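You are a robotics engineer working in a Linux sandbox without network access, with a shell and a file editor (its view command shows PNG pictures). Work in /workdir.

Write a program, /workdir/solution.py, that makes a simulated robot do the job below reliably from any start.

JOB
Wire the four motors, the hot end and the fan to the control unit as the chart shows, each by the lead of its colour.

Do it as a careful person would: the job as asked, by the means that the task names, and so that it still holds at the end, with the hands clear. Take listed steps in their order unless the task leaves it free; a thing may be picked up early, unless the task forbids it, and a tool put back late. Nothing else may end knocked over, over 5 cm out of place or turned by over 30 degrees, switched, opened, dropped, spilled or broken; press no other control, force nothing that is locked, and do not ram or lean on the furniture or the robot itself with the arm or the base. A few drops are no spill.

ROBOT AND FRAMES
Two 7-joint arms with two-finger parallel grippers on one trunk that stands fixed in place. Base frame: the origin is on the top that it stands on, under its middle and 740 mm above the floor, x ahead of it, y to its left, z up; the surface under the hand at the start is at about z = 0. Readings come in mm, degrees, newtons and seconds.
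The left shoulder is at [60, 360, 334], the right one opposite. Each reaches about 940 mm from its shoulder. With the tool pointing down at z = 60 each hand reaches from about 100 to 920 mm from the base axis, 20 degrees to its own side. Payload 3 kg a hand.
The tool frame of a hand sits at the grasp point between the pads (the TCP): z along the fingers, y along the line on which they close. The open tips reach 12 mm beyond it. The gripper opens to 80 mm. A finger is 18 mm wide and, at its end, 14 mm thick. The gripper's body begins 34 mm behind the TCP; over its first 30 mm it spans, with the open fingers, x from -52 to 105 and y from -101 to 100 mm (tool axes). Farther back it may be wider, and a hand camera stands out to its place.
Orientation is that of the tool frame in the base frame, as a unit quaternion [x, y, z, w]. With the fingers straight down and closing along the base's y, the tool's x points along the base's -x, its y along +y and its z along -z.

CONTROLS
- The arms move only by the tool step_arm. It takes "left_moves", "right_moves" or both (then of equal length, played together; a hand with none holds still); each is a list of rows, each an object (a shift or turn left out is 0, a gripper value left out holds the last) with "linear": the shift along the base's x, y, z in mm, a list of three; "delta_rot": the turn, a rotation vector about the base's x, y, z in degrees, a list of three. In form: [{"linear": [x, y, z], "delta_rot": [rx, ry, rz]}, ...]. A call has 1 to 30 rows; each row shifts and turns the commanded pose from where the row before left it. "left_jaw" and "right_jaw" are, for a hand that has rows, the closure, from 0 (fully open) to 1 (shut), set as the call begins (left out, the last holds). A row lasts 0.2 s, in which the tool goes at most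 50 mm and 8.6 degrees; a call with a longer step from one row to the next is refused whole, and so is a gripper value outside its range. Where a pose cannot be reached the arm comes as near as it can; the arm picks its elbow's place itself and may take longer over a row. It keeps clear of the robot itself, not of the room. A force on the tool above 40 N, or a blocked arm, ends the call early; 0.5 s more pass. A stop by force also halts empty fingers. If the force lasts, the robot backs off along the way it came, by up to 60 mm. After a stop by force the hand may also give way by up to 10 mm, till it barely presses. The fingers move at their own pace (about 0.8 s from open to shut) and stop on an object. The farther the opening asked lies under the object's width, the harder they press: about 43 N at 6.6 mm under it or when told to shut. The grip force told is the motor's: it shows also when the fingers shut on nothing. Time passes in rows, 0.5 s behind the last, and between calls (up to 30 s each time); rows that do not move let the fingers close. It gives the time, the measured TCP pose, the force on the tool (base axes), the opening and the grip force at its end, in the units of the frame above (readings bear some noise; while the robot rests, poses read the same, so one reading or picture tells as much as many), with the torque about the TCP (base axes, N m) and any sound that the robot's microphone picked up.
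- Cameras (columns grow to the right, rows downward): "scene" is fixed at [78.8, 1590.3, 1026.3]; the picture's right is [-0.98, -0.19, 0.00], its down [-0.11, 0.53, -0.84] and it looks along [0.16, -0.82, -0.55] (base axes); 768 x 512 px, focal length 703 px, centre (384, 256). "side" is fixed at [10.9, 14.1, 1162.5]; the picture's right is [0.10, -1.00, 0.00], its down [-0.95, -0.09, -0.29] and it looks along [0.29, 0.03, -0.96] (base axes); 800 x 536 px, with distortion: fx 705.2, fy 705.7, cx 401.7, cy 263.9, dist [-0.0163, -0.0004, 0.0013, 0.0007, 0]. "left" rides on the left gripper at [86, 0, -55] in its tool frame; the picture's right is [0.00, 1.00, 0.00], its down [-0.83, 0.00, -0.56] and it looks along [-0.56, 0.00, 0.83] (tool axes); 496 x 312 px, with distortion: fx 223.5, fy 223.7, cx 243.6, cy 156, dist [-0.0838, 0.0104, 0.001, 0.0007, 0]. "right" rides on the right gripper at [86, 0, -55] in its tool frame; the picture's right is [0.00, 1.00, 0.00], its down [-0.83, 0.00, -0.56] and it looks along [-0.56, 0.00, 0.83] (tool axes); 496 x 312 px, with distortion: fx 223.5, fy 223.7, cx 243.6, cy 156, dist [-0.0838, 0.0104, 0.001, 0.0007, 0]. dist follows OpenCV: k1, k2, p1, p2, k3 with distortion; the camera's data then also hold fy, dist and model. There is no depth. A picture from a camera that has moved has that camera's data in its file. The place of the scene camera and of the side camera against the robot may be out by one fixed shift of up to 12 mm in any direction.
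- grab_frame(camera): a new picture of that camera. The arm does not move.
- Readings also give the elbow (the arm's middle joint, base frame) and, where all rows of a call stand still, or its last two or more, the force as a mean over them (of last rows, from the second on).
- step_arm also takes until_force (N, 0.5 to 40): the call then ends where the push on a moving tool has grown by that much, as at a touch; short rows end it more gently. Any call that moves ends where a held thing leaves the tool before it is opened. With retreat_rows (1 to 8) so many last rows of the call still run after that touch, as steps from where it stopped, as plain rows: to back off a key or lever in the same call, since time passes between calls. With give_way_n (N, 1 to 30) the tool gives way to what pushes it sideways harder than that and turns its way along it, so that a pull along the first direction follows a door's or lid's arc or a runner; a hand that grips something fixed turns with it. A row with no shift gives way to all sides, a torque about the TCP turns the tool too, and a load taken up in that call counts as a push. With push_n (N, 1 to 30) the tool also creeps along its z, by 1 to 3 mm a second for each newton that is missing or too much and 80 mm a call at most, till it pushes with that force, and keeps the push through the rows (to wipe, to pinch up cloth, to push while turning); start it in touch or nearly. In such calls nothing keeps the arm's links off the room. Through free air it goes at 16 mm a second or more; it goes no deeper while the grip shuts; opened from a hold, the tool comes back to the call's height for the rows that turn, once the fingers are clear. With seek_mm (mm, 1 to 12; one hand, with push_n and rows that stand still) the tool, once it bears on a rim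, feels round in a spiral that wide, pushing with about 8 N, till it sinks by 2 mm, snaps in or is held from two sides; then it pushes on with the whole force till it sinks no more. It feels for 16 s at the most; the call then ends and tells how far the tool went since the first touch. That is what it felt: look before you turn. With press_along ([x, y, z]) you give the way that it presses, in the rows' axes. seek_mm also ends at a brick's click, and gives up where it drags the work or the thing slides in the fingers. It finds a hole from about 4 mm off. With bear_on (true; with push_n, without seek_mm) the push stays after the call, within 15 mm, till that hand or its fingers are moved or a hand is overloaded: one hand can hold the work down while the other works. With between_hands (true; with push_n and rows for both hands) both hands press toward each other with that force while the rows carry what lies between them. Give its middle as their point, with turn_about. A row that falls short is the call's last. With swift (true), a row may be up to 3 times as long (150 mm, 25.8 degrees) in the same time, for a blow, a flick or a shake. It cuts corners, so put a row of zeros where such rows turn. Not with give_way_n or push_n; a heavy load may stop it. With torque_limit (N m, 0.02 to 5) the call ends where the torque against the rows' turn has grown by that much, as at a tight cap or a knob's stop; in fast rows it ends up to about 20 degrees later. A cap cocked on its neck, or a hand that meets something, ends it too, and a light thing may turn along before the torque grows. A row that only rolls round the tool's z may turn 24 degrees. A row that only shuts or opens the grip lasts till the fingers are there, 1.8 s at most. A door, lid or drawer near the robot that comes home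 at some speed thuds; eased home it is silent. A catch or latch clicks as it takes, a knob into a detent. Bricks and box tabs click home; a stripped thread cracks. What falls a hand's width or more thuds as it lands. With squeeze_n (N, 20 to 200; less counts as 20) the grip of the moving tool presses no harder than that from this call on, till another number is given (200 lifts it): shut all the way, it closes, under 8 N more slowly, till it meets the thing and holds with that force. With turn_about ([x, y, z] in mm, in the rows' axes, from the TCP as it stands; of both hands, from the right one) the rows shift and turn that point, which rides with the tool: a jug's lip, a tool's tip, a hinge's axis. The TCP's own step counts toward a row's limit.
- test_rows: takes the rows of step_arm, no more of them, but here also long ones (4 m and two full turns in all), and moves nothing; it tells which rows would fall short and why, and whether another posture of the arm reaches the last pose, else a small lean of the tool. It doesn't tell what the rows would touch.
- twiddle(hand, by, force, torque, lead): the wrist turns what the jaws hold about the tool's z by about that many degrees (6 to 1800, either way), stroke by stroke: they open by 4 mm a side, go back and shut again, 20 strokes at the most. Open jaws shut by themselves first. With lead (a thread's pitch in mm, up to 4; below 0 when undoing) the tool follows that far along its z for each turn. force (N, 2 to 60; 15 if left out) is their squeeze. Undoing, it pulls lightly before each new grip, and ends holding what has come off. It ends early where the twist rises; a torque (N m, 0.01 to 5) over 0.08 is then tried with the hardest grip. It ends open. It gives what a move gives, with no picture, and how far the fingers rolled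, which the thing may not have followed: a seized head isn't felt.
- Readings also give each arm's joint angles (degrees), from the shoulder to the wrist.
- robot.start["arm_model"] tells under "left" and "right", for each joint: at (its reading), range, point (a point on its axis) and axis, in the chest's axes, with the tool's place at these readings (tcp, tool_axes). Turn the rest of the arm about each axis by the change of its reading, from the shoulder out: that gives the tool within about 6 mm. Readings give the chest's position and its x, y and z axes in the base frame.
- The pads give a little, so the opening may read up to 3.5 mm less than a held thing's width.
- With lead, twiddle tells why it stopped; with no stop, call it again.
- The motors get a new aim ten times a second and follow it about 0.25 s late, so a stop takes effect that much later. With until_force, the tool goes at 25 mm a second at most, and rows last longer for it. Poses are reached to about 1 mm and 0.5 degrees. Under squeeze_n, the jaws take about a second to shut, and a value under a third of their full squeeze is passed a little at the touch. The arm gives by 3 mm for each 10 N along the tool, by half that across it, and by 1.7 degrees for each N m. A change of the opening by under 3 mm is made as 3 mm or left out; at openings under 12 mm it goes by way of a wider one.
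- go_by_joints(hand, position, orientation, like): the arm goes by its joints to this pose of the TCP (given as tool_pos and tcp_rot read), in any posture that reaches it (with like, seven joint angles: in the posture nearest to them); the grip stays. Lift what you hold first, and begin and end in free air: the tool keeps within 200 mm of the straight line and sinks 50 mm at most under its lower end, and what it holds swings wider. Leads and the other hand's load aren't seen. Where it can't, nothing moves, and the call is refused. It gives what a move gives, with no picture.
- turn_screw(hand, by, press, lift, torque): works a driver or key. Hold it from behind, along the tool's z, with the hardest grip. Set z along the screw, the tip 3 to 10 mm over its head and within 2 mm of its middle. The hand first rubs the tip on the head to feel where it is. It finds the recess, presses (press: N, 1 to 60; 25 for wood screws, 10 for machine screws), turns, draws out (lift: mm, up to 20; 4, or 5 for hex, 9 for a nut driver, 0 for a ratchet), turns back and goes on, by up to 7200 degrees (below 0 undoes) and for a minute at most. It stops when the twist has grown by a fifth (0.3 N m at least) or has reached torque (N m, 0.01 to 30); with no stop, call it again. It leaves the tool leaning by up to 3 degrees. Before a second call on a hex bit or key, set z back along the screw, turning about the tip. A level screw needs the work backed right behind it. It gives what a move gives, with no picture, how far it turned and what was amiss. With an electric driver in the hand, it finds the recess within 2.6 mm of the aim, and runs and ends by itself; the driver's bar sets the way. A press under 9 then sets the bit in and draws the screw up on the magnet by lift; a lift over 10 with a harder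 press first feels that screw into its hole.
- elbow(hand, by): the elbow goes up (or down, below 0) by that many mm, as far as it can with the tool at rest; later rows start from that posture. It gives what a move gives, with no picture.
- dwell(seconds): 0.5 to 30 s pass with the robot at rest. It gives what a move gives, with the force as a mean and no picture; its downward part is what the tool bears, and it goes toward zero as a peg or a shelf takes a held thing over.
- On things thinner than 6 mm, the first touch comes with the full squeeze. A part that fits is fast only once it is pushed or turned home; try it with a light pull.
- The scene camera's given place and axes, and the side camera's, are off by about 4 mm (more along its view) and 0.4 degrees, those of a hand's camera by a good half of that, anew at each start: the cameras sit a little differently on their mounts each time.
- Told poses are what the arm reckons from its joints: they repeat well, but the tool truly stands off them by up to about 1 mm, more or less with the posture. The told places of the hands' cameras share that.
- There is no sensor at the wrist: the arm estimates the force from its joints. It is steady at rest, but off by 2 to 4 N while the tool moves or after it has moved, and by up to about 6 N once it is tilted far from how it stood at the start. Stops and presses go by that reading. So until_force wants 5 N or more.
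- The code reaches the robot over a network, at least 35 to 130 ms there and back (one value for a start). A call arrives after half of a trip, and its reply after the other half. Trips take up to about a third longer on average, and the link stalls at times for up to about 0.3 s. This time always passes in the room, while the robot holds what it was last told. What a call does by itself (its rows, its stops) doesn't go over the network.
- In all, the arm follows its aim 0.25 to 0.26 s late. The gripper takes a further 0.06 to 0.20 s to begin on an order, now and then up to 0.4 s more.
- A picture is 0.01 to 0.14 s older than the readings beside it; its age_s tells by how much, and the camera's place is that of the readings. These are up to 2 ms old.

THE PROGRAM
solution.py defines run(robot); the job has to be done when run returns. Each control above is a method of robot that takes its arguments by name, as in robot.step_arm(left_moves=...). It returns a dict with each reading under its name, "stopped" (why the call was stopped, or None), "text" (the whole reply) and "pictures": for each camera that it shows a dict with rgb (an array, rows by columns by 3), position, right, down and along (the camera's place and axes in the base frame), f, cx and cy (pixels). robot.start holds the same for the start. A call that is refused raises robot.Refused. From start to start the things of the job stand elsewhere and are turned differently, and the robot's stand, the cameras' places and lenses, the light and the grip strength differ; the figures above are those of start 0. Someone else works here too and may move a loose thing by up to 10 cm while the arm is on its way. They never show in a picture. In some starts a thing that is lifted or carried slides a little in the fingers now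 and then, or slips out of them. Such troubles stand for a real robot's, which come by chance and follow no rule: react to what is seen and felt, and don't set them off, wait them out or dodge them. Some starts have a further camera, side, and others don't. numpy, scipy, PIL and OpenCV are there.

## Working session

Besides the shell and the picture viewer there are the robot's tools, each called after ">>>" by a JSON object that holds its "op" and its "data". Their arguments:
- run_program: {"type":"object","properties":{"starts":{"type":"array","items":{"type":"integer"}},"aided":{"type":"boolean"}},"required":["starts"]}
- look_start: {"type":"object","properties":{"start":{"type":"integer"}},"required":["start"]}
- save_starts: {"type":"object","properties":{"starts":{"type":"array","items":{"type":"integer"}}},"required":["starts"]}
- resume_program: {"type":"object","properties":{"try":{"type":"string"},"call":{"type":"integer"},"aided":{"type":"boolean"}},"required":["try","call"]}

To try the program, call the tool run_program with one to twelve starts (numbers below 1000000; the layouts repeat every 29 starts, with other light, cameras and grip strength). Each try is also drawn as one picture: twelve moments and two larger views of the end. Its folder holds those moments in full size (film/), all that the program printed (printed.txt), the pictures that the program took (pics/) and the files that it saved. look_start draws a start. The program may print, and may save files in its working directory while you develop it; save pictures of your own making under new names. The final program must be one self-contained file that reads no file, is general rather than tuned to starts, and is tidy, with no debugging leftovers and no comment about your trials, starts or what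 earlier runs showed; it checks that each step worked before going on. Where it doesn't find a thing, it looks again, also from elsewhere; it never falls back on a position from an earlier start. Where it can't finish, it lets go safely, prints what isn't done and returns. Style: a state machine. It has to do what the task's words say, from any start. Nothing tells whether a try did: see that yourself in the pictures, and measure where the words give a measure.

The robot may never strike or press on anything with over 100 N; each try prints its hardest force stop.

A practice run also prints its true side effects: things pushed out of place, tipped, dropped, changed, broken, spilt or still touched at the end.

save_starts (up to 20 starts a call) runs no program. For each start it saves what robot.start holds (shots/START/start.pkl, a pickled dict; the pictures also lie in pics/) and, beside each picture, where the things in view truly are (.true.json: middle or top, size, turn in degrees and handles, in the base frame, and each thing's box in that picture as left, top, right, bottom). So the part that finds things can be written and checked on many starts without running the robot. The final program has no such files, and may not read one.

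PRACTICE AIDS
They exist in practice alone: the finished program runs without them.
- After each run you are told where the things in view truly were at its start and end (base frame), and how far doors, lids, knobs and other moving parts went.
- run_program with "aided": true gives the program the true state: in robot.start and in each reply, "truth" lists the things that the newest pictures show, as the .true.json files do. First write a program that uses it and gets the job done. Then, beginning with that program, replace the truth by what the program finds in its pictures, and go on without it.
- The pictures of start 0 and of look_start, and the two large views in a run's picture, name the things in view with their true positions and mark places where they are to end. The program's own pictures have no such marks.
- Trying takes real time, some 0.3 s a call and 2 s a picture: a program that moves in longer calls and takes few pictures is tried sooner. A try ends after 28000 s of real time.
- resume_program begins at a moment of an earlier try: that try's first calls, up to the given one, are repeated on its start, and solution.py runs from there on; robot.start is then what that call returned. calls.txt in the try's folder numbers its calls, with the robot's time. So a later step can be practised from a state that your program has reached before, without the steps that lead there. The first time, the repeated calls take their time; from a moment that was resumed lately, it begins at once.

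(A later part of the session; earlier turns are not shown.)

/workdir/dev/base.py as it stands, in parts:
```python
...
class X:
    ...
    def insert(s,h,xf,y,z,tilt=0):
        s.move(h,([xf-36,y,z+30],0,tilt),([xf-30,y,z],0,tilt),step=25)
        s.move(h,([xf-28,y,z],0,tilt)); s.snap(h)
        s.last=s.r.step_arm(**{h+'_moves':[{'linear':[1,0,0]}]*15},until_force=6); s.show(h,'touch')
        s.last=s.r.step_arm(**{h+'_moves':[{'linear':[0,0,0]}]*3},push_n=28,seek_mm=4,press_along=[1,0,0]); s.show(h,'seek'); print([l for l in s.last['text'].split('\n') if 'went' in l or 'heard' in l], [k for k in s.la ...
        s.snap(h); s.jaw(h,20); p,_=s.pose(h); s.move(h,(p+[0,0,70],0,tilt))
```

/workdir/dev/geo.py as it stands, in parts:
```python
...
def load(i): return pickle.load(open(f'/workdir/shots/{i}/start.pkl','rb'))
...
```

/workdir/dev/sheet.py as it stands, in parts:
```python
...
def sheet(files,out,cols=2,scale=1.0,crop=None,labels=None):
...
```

View /workdir/view/a.png

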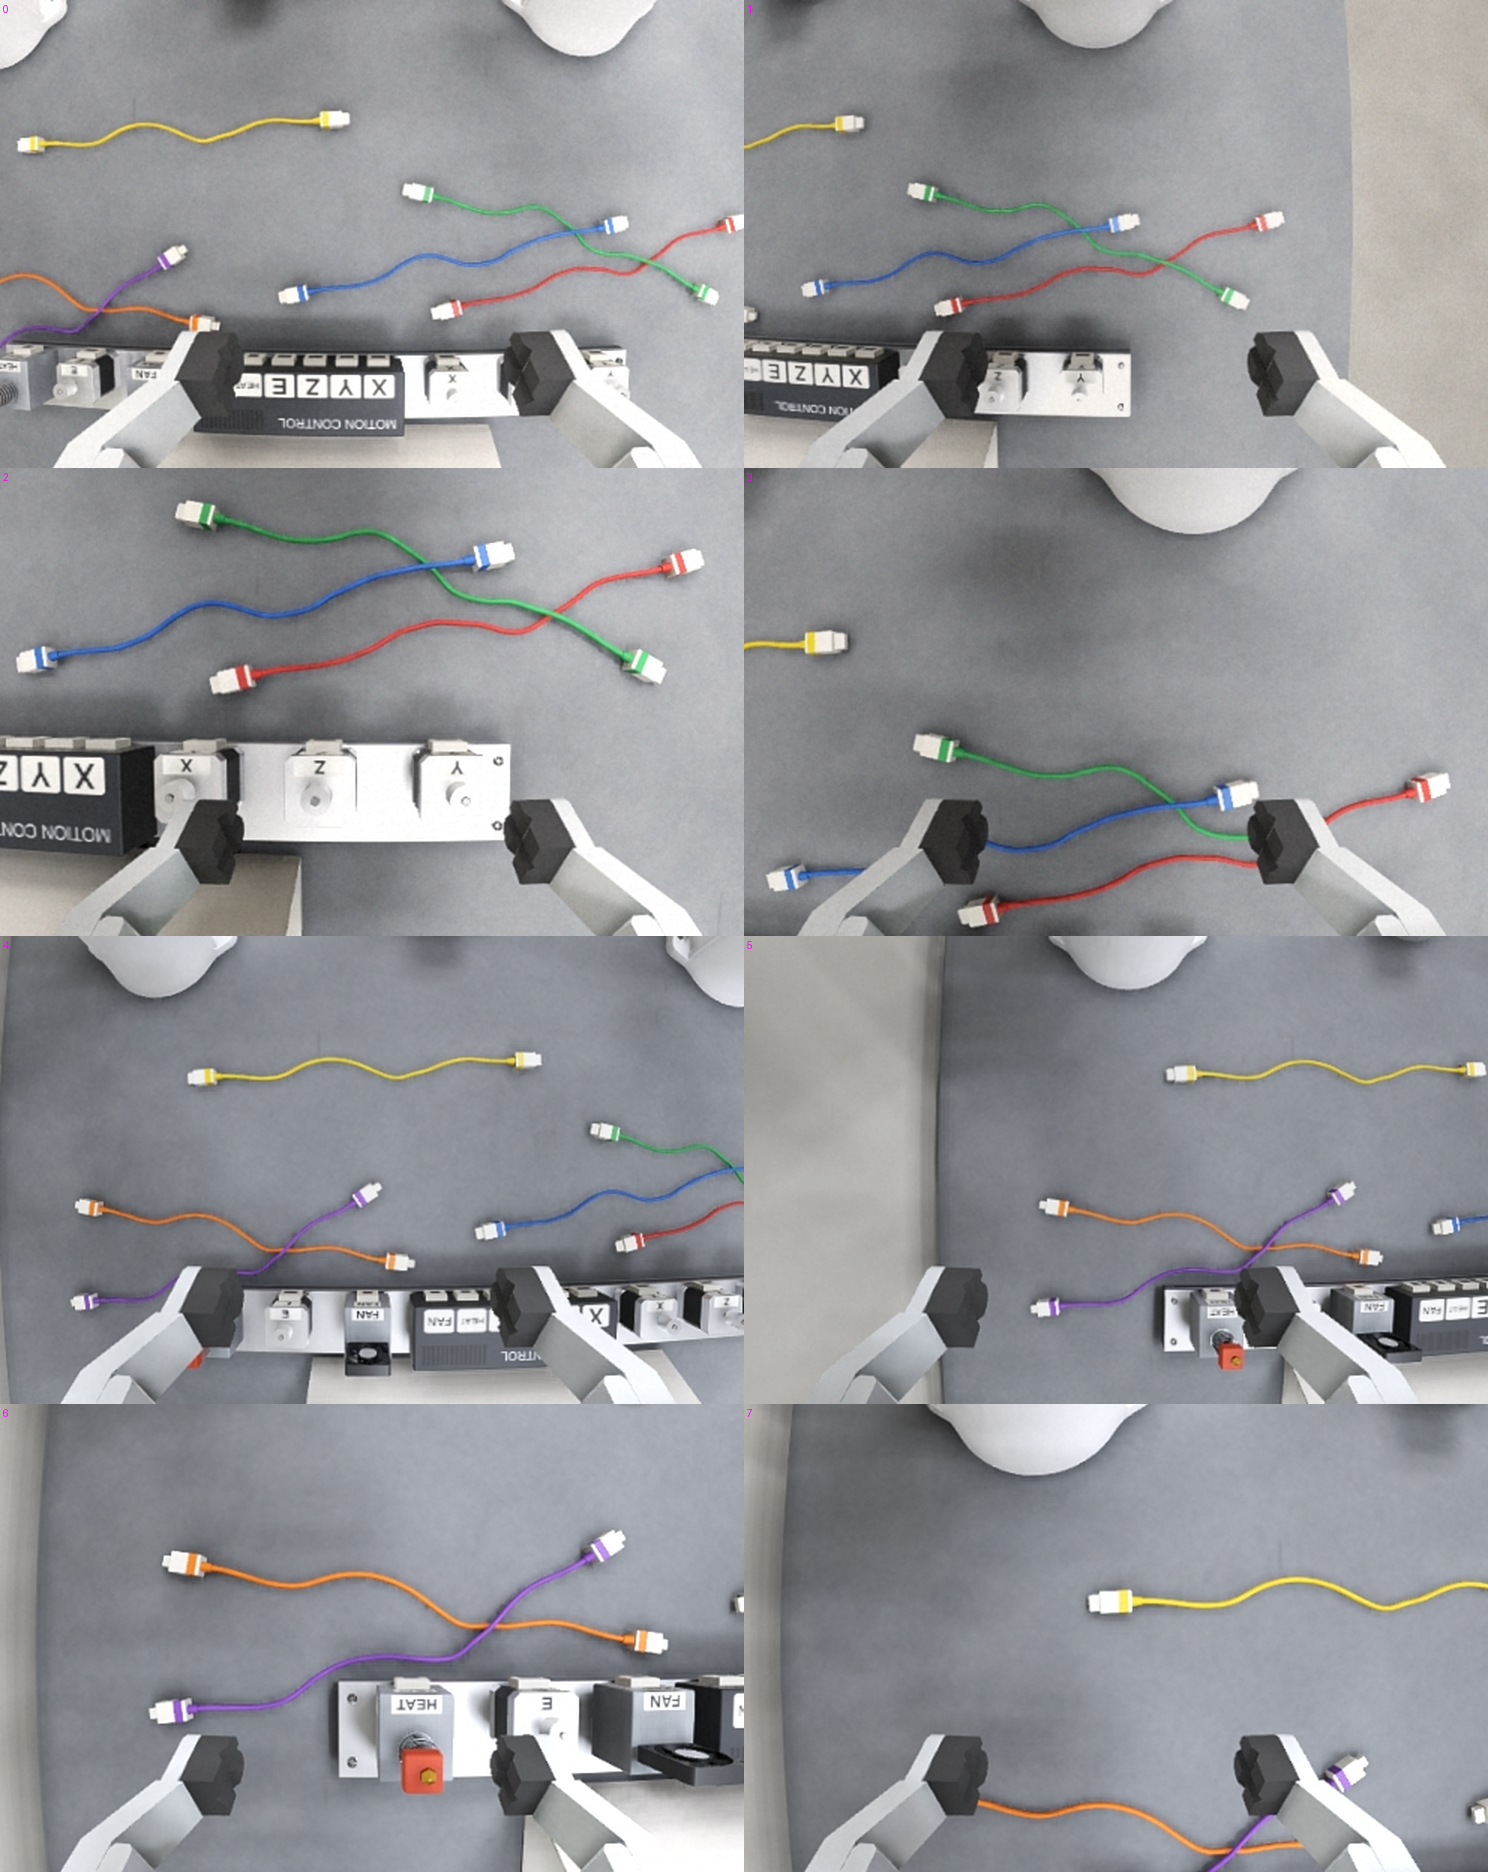

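View /workdir/view/b.png

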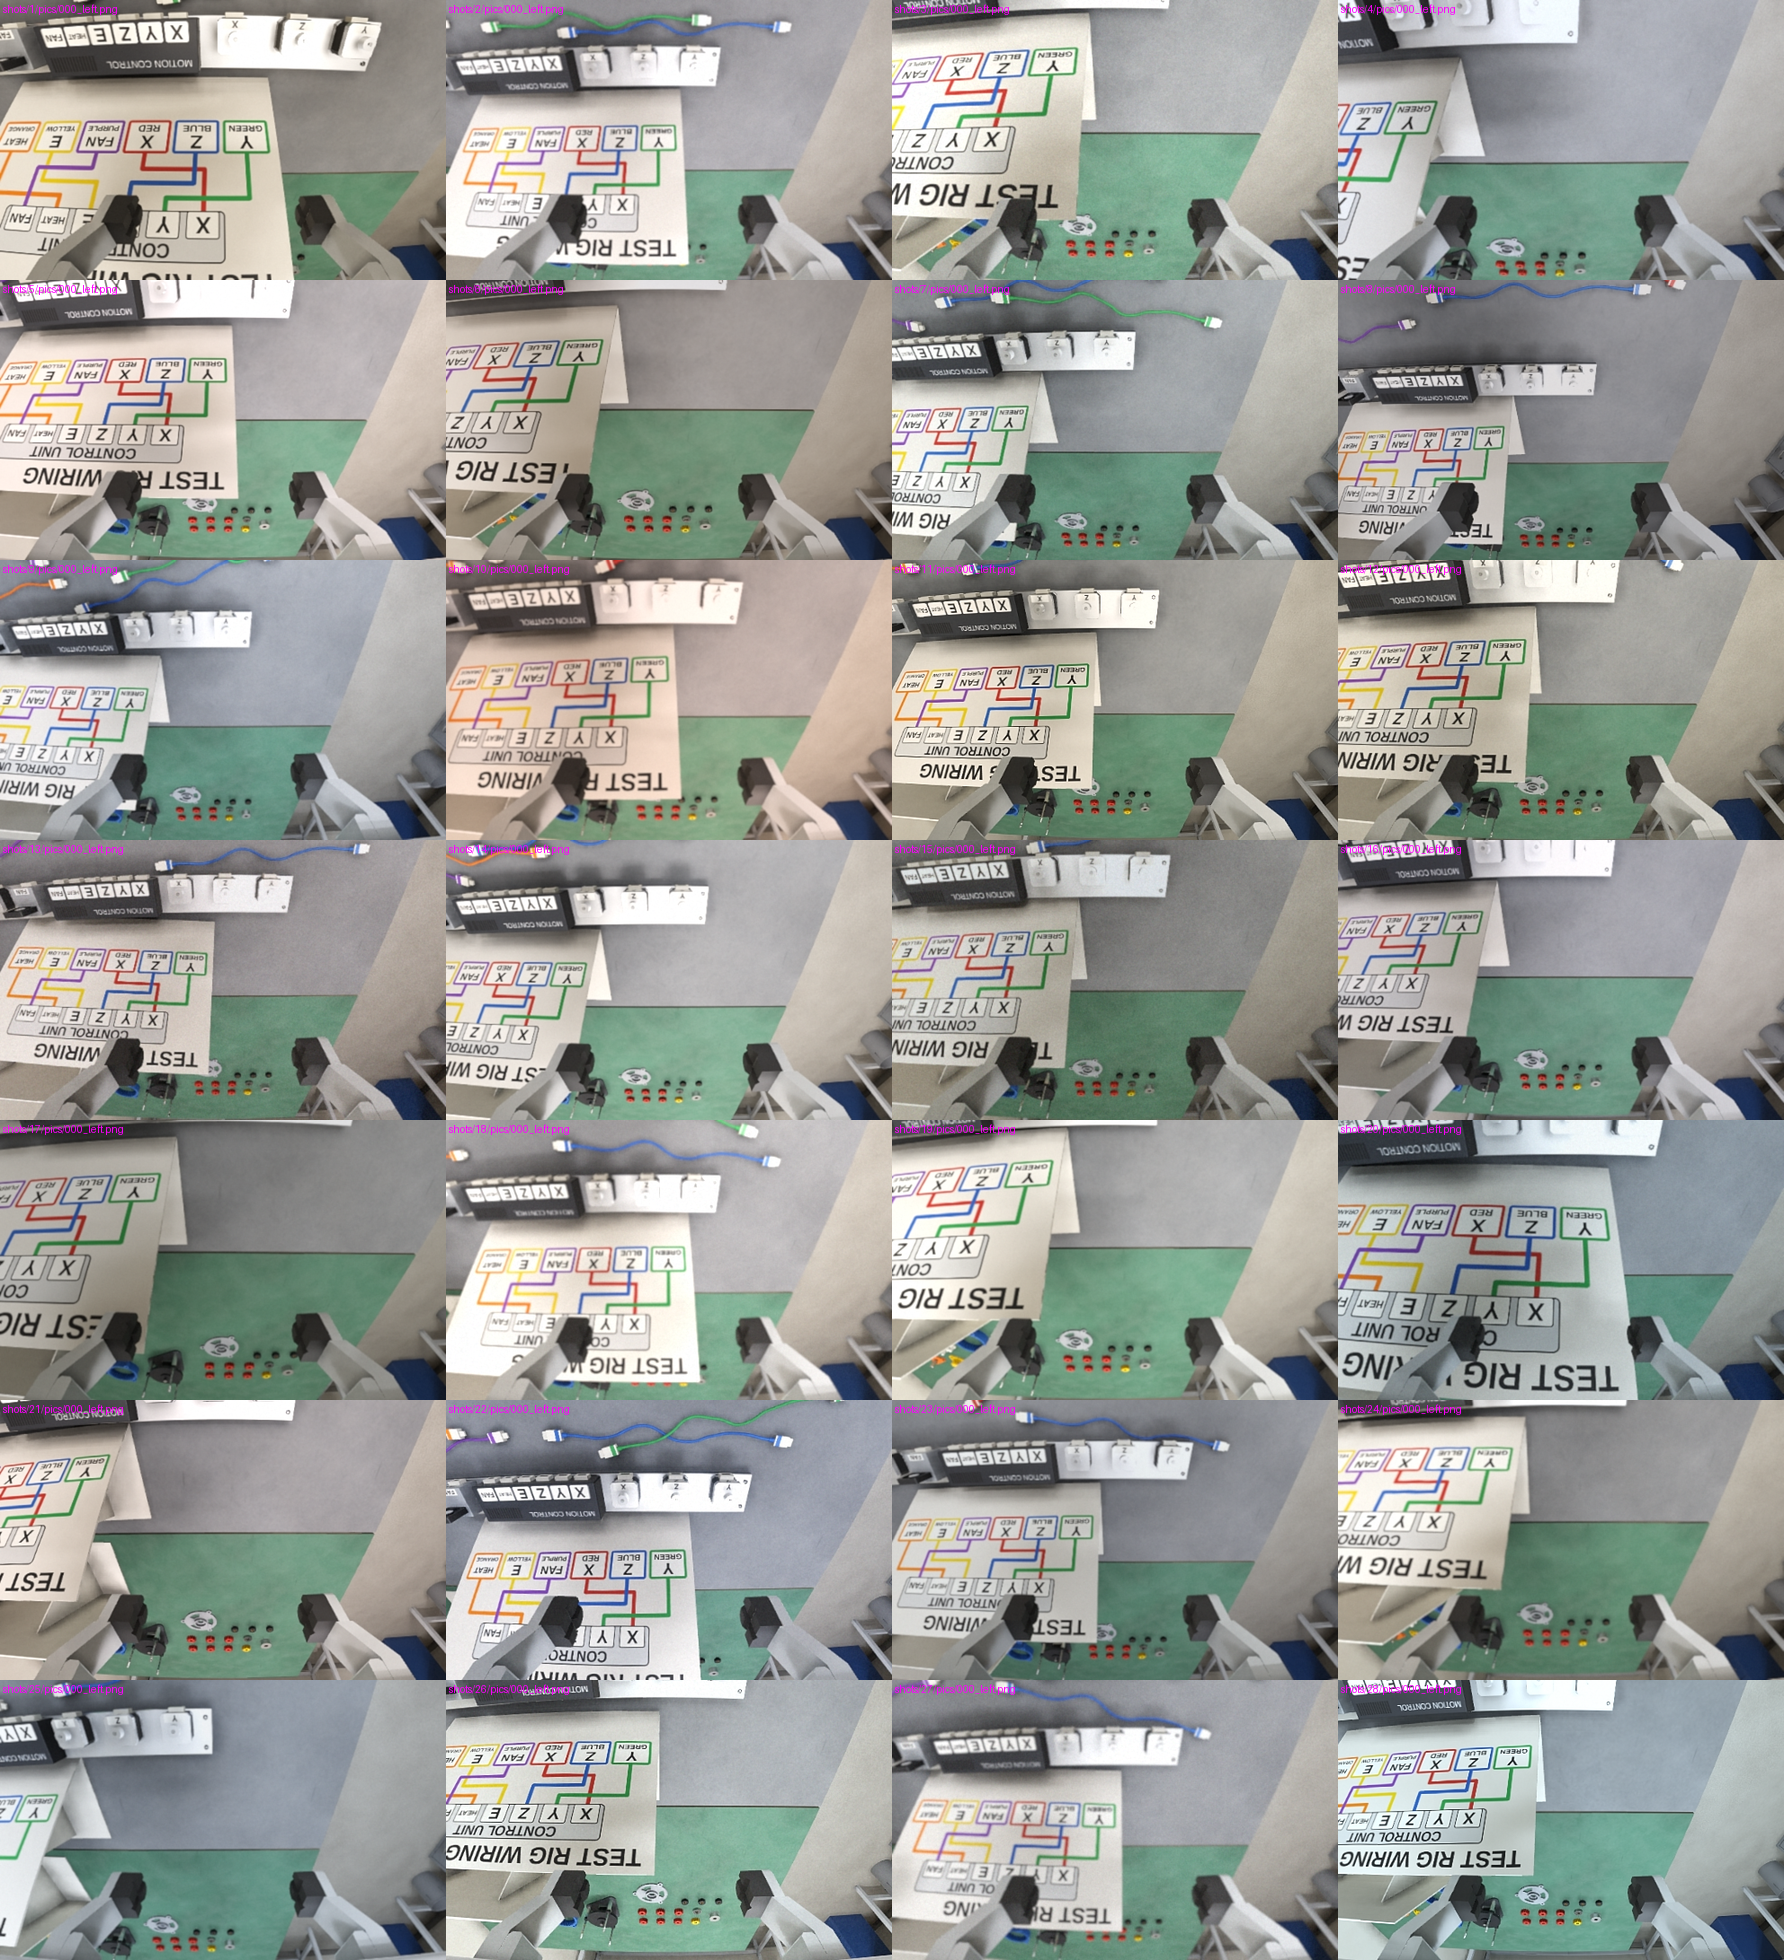

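```bash
cd /workdir; cat dev/stats.py | head -40; python3 -c "
import sys; sys.path.insert(0,'dev')
from geo import *; from scipy.spatial.transform import Rotation as Rot
np.set_printoptions(precision=2,suppress=True,linewidth=200)
s=load(0); print(s.keys()); print(s['arm_model']['left']); print(s['arm_model']['right']['range'])
for i in range(0,29,2):
    s=load(i)
    for h in ('left','right'):
        c=s['pictures'][h]; R=Rot.from_quat(s[h+'_tcp_rot']).as_matrix(); p=np.array(s[h+'_tool_pos'])
        print(i,h,p,R.T@(np.array(c['position'])-p),R.T@np.array(c['along']),c['f'],c['cx'],c['cy'],c['rgb'].shape,c['dist'][0],s['chest position'])
"
```

```text
import json,numpy as np
for i in range(29):
    P={};L={}
    for c in ('side','scene','left','right'):
        for t in json.load(open(f'shots/{i}/pics/000_{c}.true.json'))['things']:
            if t['name'].endswith('plug'): P[(t['name'],tuple(t['centre']))]=t
            else: L[t['name'].split()[0]]=t
    s=''
    for (n,c),t in sorted(P.items()):
        l=L.get(n.split()[0]); d=np.array(c[:2])-l['centre'][:2]
        a=np.radians(t['yaw']+90); fl=d@[np.cos(a),np.sin(a)]<0
        if fl or t['tilt']<80 or t['foot_top_z'][1]>15: s+=f" {n}{c} tilt{t['tilt']} z{t['foot_top_z']} flip={fl};"
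    print(i,len(P),'len',[int(np.linalg.norm(np.ptp(np.array(l['corners']),axis=0)[:2])) for l in L.values()],s)
dict_keys(['stopped', 'text', 'time_s', 'left_tool_pos', 'left_tcp_rot', 'left_ft_force', 'left_wrist_torque', 'left_width', 'left_gripper_force', 'left_joint angles', 'left_elbow', 'right_tool_pos', 'right_tcp_rot', 'right_ft_force', 'right_wrist_torque', 'right_width', 'right_gripper_force', 'right_joint angles', 'right_elbow', 'chest position', 'chest axes', 'pictures', 'arm_model'])
{'at': [10.06, -8.54, 5.02, 134.99, 0.91, 53.47, 14.45], 'range': [[-164.0, 164.0], [-99.0, 99.0], [-164.0, 164.0], [6.0, 174.0], [-164.0, 164.0], [-33.0, 179.0], [-209.0, 119.0]], 'point': [[60.0, 360.0, 0.0], [60.0, 360.0, 0.0], [13.8, 368.2, 312.5], [92.5, 346.9, 324.7], [438.7, 256.1, 162.8], [438.7, 256.1, 162.8], [524.0, 234.1, 55.9]], 'axis': [[0.0, 0.0, -1.0], [0.1747, 0.9846, 0.0], [0.1463, -0.026, -0.9889], [0.2593, 0.9657, 0.013], [-0.7786, 0.201, 0.5945], [0.2502, 0.9682, 0.0002], [-0.001, 0.0, 1.0]], 'slides': [False, False, False, False, False, False, False], 'tcp': [524.1, 234.1, -44.1], 'tool_axes': [[-1.0, 0.0007, -0.001], [0.0007, 1.0, 0.0], [0.001, 0.0, -1.0]]}
[[-164.0, 164.0], [-99.0, 99.0], [-164.0, 164.0], [6.0, 174.0], [-164.0, 164.0], [-33.0, 179.0], [-209.0, 119.0]]
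0 left [524.1 234.1 289.8] [ 85.49  -0.6  -54.47] [-0.56 -0.    0.83] 223.5 243.6 156.0 (312, 496, 3) -0.0838 [-0.1, 0.1, 334.2]
0 right [ 629.4 -196.2  349.5] [ 85.19   0.11 -54.67] [-0.56 -0.    0.83] 223.5 243.6 156.0 (312, 496, 3) -0.0838 [-0.1, 0.1, 334.2]
2 left [495.6 202.3 334.9] [ 86.6  -0.5 -54.4] [-0.56  0.    0.83] 223.5 243.6 156.0 (312, 496, 3) -0.0838 [-0.1, 0.1, 333.9]
2 right [ 584.3 -347.2  309.5] [ 85.5  -0.3 -54.5] [-0.56  0.    0.83] 223.5 243.6 156.0 (312, 496, 3) -0.0838 [-0.1, 0.1, 333.9]
4 left [579.  369.  269.2] [ 85.91  -0.67 -53.93] [-0.56 -0.    0.83] 223.5 243.6 156.0 (312, 496, 3) -0.0838 [-0.0, 0.1, 333.9]
4 right [ 679.5 -164.4  337.6] [ 85.6   0.  -54.5] [-0.56 -0.    0.83] 223.5 243.6 156.0 (312, 496, 3) -0.0838 [-0.0, 0.1, 333.9]
6 left [625.7 304.3 330.7] [ 86.3   0.2 -54.4] [-0.56 -0.    0.83] 223.5 243.6 156.0 (312, 496, 3) -0.0838 [0.1, 0.0, 333.7]
6 right [ 568.1 -117.7  307.9] [ 85.8  -0.5 -54.7] [-0.56  0.    0.83] 223.5 243.6 156.0 (312, 496, 3) -0.0838 [0.1, 0.0, 333.7]
8 left [420.9 368.3 365.2] [ 84.82  -0.06 -54.16] [-0.56 -0.    0.83] 223.5 243.6 156.0 (312, 496, 3) -0.0838 [-0.0, 0.2, 333.9]
8 right [558.3 -41.8 366.2] [ 85.2   0.1 -54.3] [-0.56 -0.    0.83] 223.5 243.6 156.0 (312, 496, 3) -0.0838 [-0.0, 0.2, 333.9]
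10 left [538.9 268.3 343.5] [ 84.6    0.13 -54.2 ] [-0.56  0.    0.83] 223.5 243.6 156.0 (312, 496, 3) -0.0838 [0.1, -0.1, 334.1]
10 right [526.3 -97.7 331.3] [ 85.6   0.1 -54.2] [-0.56  0.    0.83] 223.5 243.6 156.0 (312, 496, 3) -0.0838 [0.1, -0.1, 334.1]
12 left [574.4 346.2 348.4] [ 84.69  -0.07 -54.67] [-0.56  0.    0.83] 223.5 243.6 156.0 (312, 496, 3) -0.0838 [-0.1, -0.1, 334.0]
12 right [553.9 -80.5 287.1] [ 85.3  -0.2 -54.4] [-0.56  0.    0.83] 223.5 243.6 156.0 (312, 496, 3) -0.0838 [-0.1, -0.1, 334.0]
14 left [498.8 323.6 352.3] [ 84.9   -0.52 -54.6 ] [-0.56 -0.    0.83] 223.5 243.6 156.0 (312, 496, 3) -0.0838 [0.1, 0.0, 334.0]
14 right [ 657.7 -237.4  352.9] [ 85.2  -0.1 -54.4] [-0.56  0.    0.83] 223.5 243.6 156.0 (312, 496, 3) -0.0838 [0.1, 0.0, 334.0]
16 left [581.5 300.6 370.9] [ 85.7   1.3 -54.4] [-0.56 -0.    0.83] 223.5 243.6 156.0 (312, 496, 3) -0.0838 [-0.2, 0.1, 333.9]
16 right [ 569.1 -125.4  282.3] [ 85.7   0.2 -54.4] [-0.56 -0.    0.83] 223.5 243.6 156.0 (312, 496, 3) -0.0838 [-0.2, 0.1, 333.9]
18 left [486.7 300.1 338.3] [ 86.01  -0.9  -54.23] [-0.56 -0.    0.83] 223.5 243.6 156.0 (312, 496, 3) -0.0838 [0.0, -0.1, 334.0]
18 right [513.6 -97.9 317. ] [ 85.4  -0.1 -54.1] [-0.56  0.    0.83] 223.5 243.6 156.0 (312, 496, 3) -0.0838 [0.0, -0.1, 334.0]
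20 left [597.3 257.6 277. ] [ 86.2   1.2 -54.2] [-0.56  0.    0.83] 223.5 243.6 156.0 (312, 496, 3) -0.0838 [0.2, 0.1, 334.0]
20 right [ 517.6 -155.2  314.8] [ 86.    0.  -54.4] [-0.56  0.    0.83] 223.5 243.6 156.0 (312, 496, 3) -0.0838 [0.2, 0.1, 334.0]
22 left [455.8 251.2 303.8] [ 84.9   0.1 -54.2] [-0.56 -0.    0.83] 223.5 243.6 156.0 (312, 496, 3) -0.0838 [0.2, -0.1, 334.1]
22 right [ 624.3 -170.4  373.9] [ 85.5   0.2 -54.5] [-0.56 -0.    0.83] 223.5 243.6 156.0 (312, 496, 3) -0.0838 [0.2, -0.1, 334.1]
24 left [634.5 183.5 353.8] [ 85.3  -1.  -54.2] [-0.56  0.    0.83] 223.5 243.6 156.0 (312, 496, 3) -0.0838 [-0.0, -0.0, 333.9]
24 right [ 595.  -361.9  294.5] [ 85.2  -0.3 -53.8] [-0.56 -0.    0.83] 223.5 243.6 156.0 (312, 496, 3) -0.0838 [-0.0, -0.0, 333.9]
26 left [610.6 207.8 367.5] [ 86.5  -0.2 -54.4] [-0.56  0.    0.83] 223.5 243.6 156.0 (312, 496, 3) -0.0838 [-0.0, 0.1, 334.0]
26 right [ 514.3 -150.4  369.9] [ 86.    0.  -54.2] [-0.56  0.    0.83] 223.5 243.6 156.0 (312, 496, 3) -0.0838 [-0.0, 0.1, 334.0]
28 left [592.8  97.8 372.6] [ 84.81  -0.3  -54.23] [-0.56 -0.    0.83] 223.5 243.6 156.0 (312, 496, 3) -0.0838 [-0.1, -0.0, 334.0]
28 right [ 538.2 -445.5  316.4] [ 85.4   0.3 -54. ] [-0.56 -0.    0.83] 223.5 243.6 156.0 (312, 496, 3) -0.0838 [-0.1, -0.0, 334.0]
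```

```bash
cd /workdir; ls runs/009_start0 runs/008_start0 | tr '\n' ' '; python3 -c "
import sys,glob; sys.path.insert(0,'dev')
from geo import *; from sheet import *
fs=sorted(glob.glob('runs/009_start0/snap*right.pkl'))+sorted(glob.glob('runs/008_start0/snap*left.pkl'))
ims=[];lab=[]
for f in fs[:12]:
    r=pickle.load(open(f,'rb')); h=f.split('_')[-1][:-4]; ims.append(Image.fromarray(r['pictures'][h]['rgb']).crop((124,90,372,312))); lab.append(str(r['state'][h+'_tool_pos']))
sheet(ims,'view/a.png',cols=4,scale=2,labels=lab)
"
```

```text
runs/008_start0: calls.txt film film.png pics printed.txt snap00_scene.pkl snap01_scene.pkl snap02_scene.pkl snap03_scene.pkl snap04_scene.pkl snap05_scene.pkl snap06_left.pkl snap07_left.pkl snap08_side.pkl snap09_left.pkl snap10_scene.pkl snap11_left.pkl snap12_left.pkl snap13_side.pkl snap14_right.pkl snap15_right.pkl snap16_side.pkl solution.py  runs/009_start0: calls.txt film film.png pics printed.txt snap00_right.pkl snap01_right.pkl snap02_side.pkl snap03_right.pkl snap04_side.pkl snap05_scene.pkl snap06_right.pkl snap07_right.pkl snap08_side.pkl snap09_right.pkl snap10_scene.pkl snap11_right.pkl snap12_right.pkl snap13_side.pkl solution.py 
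```

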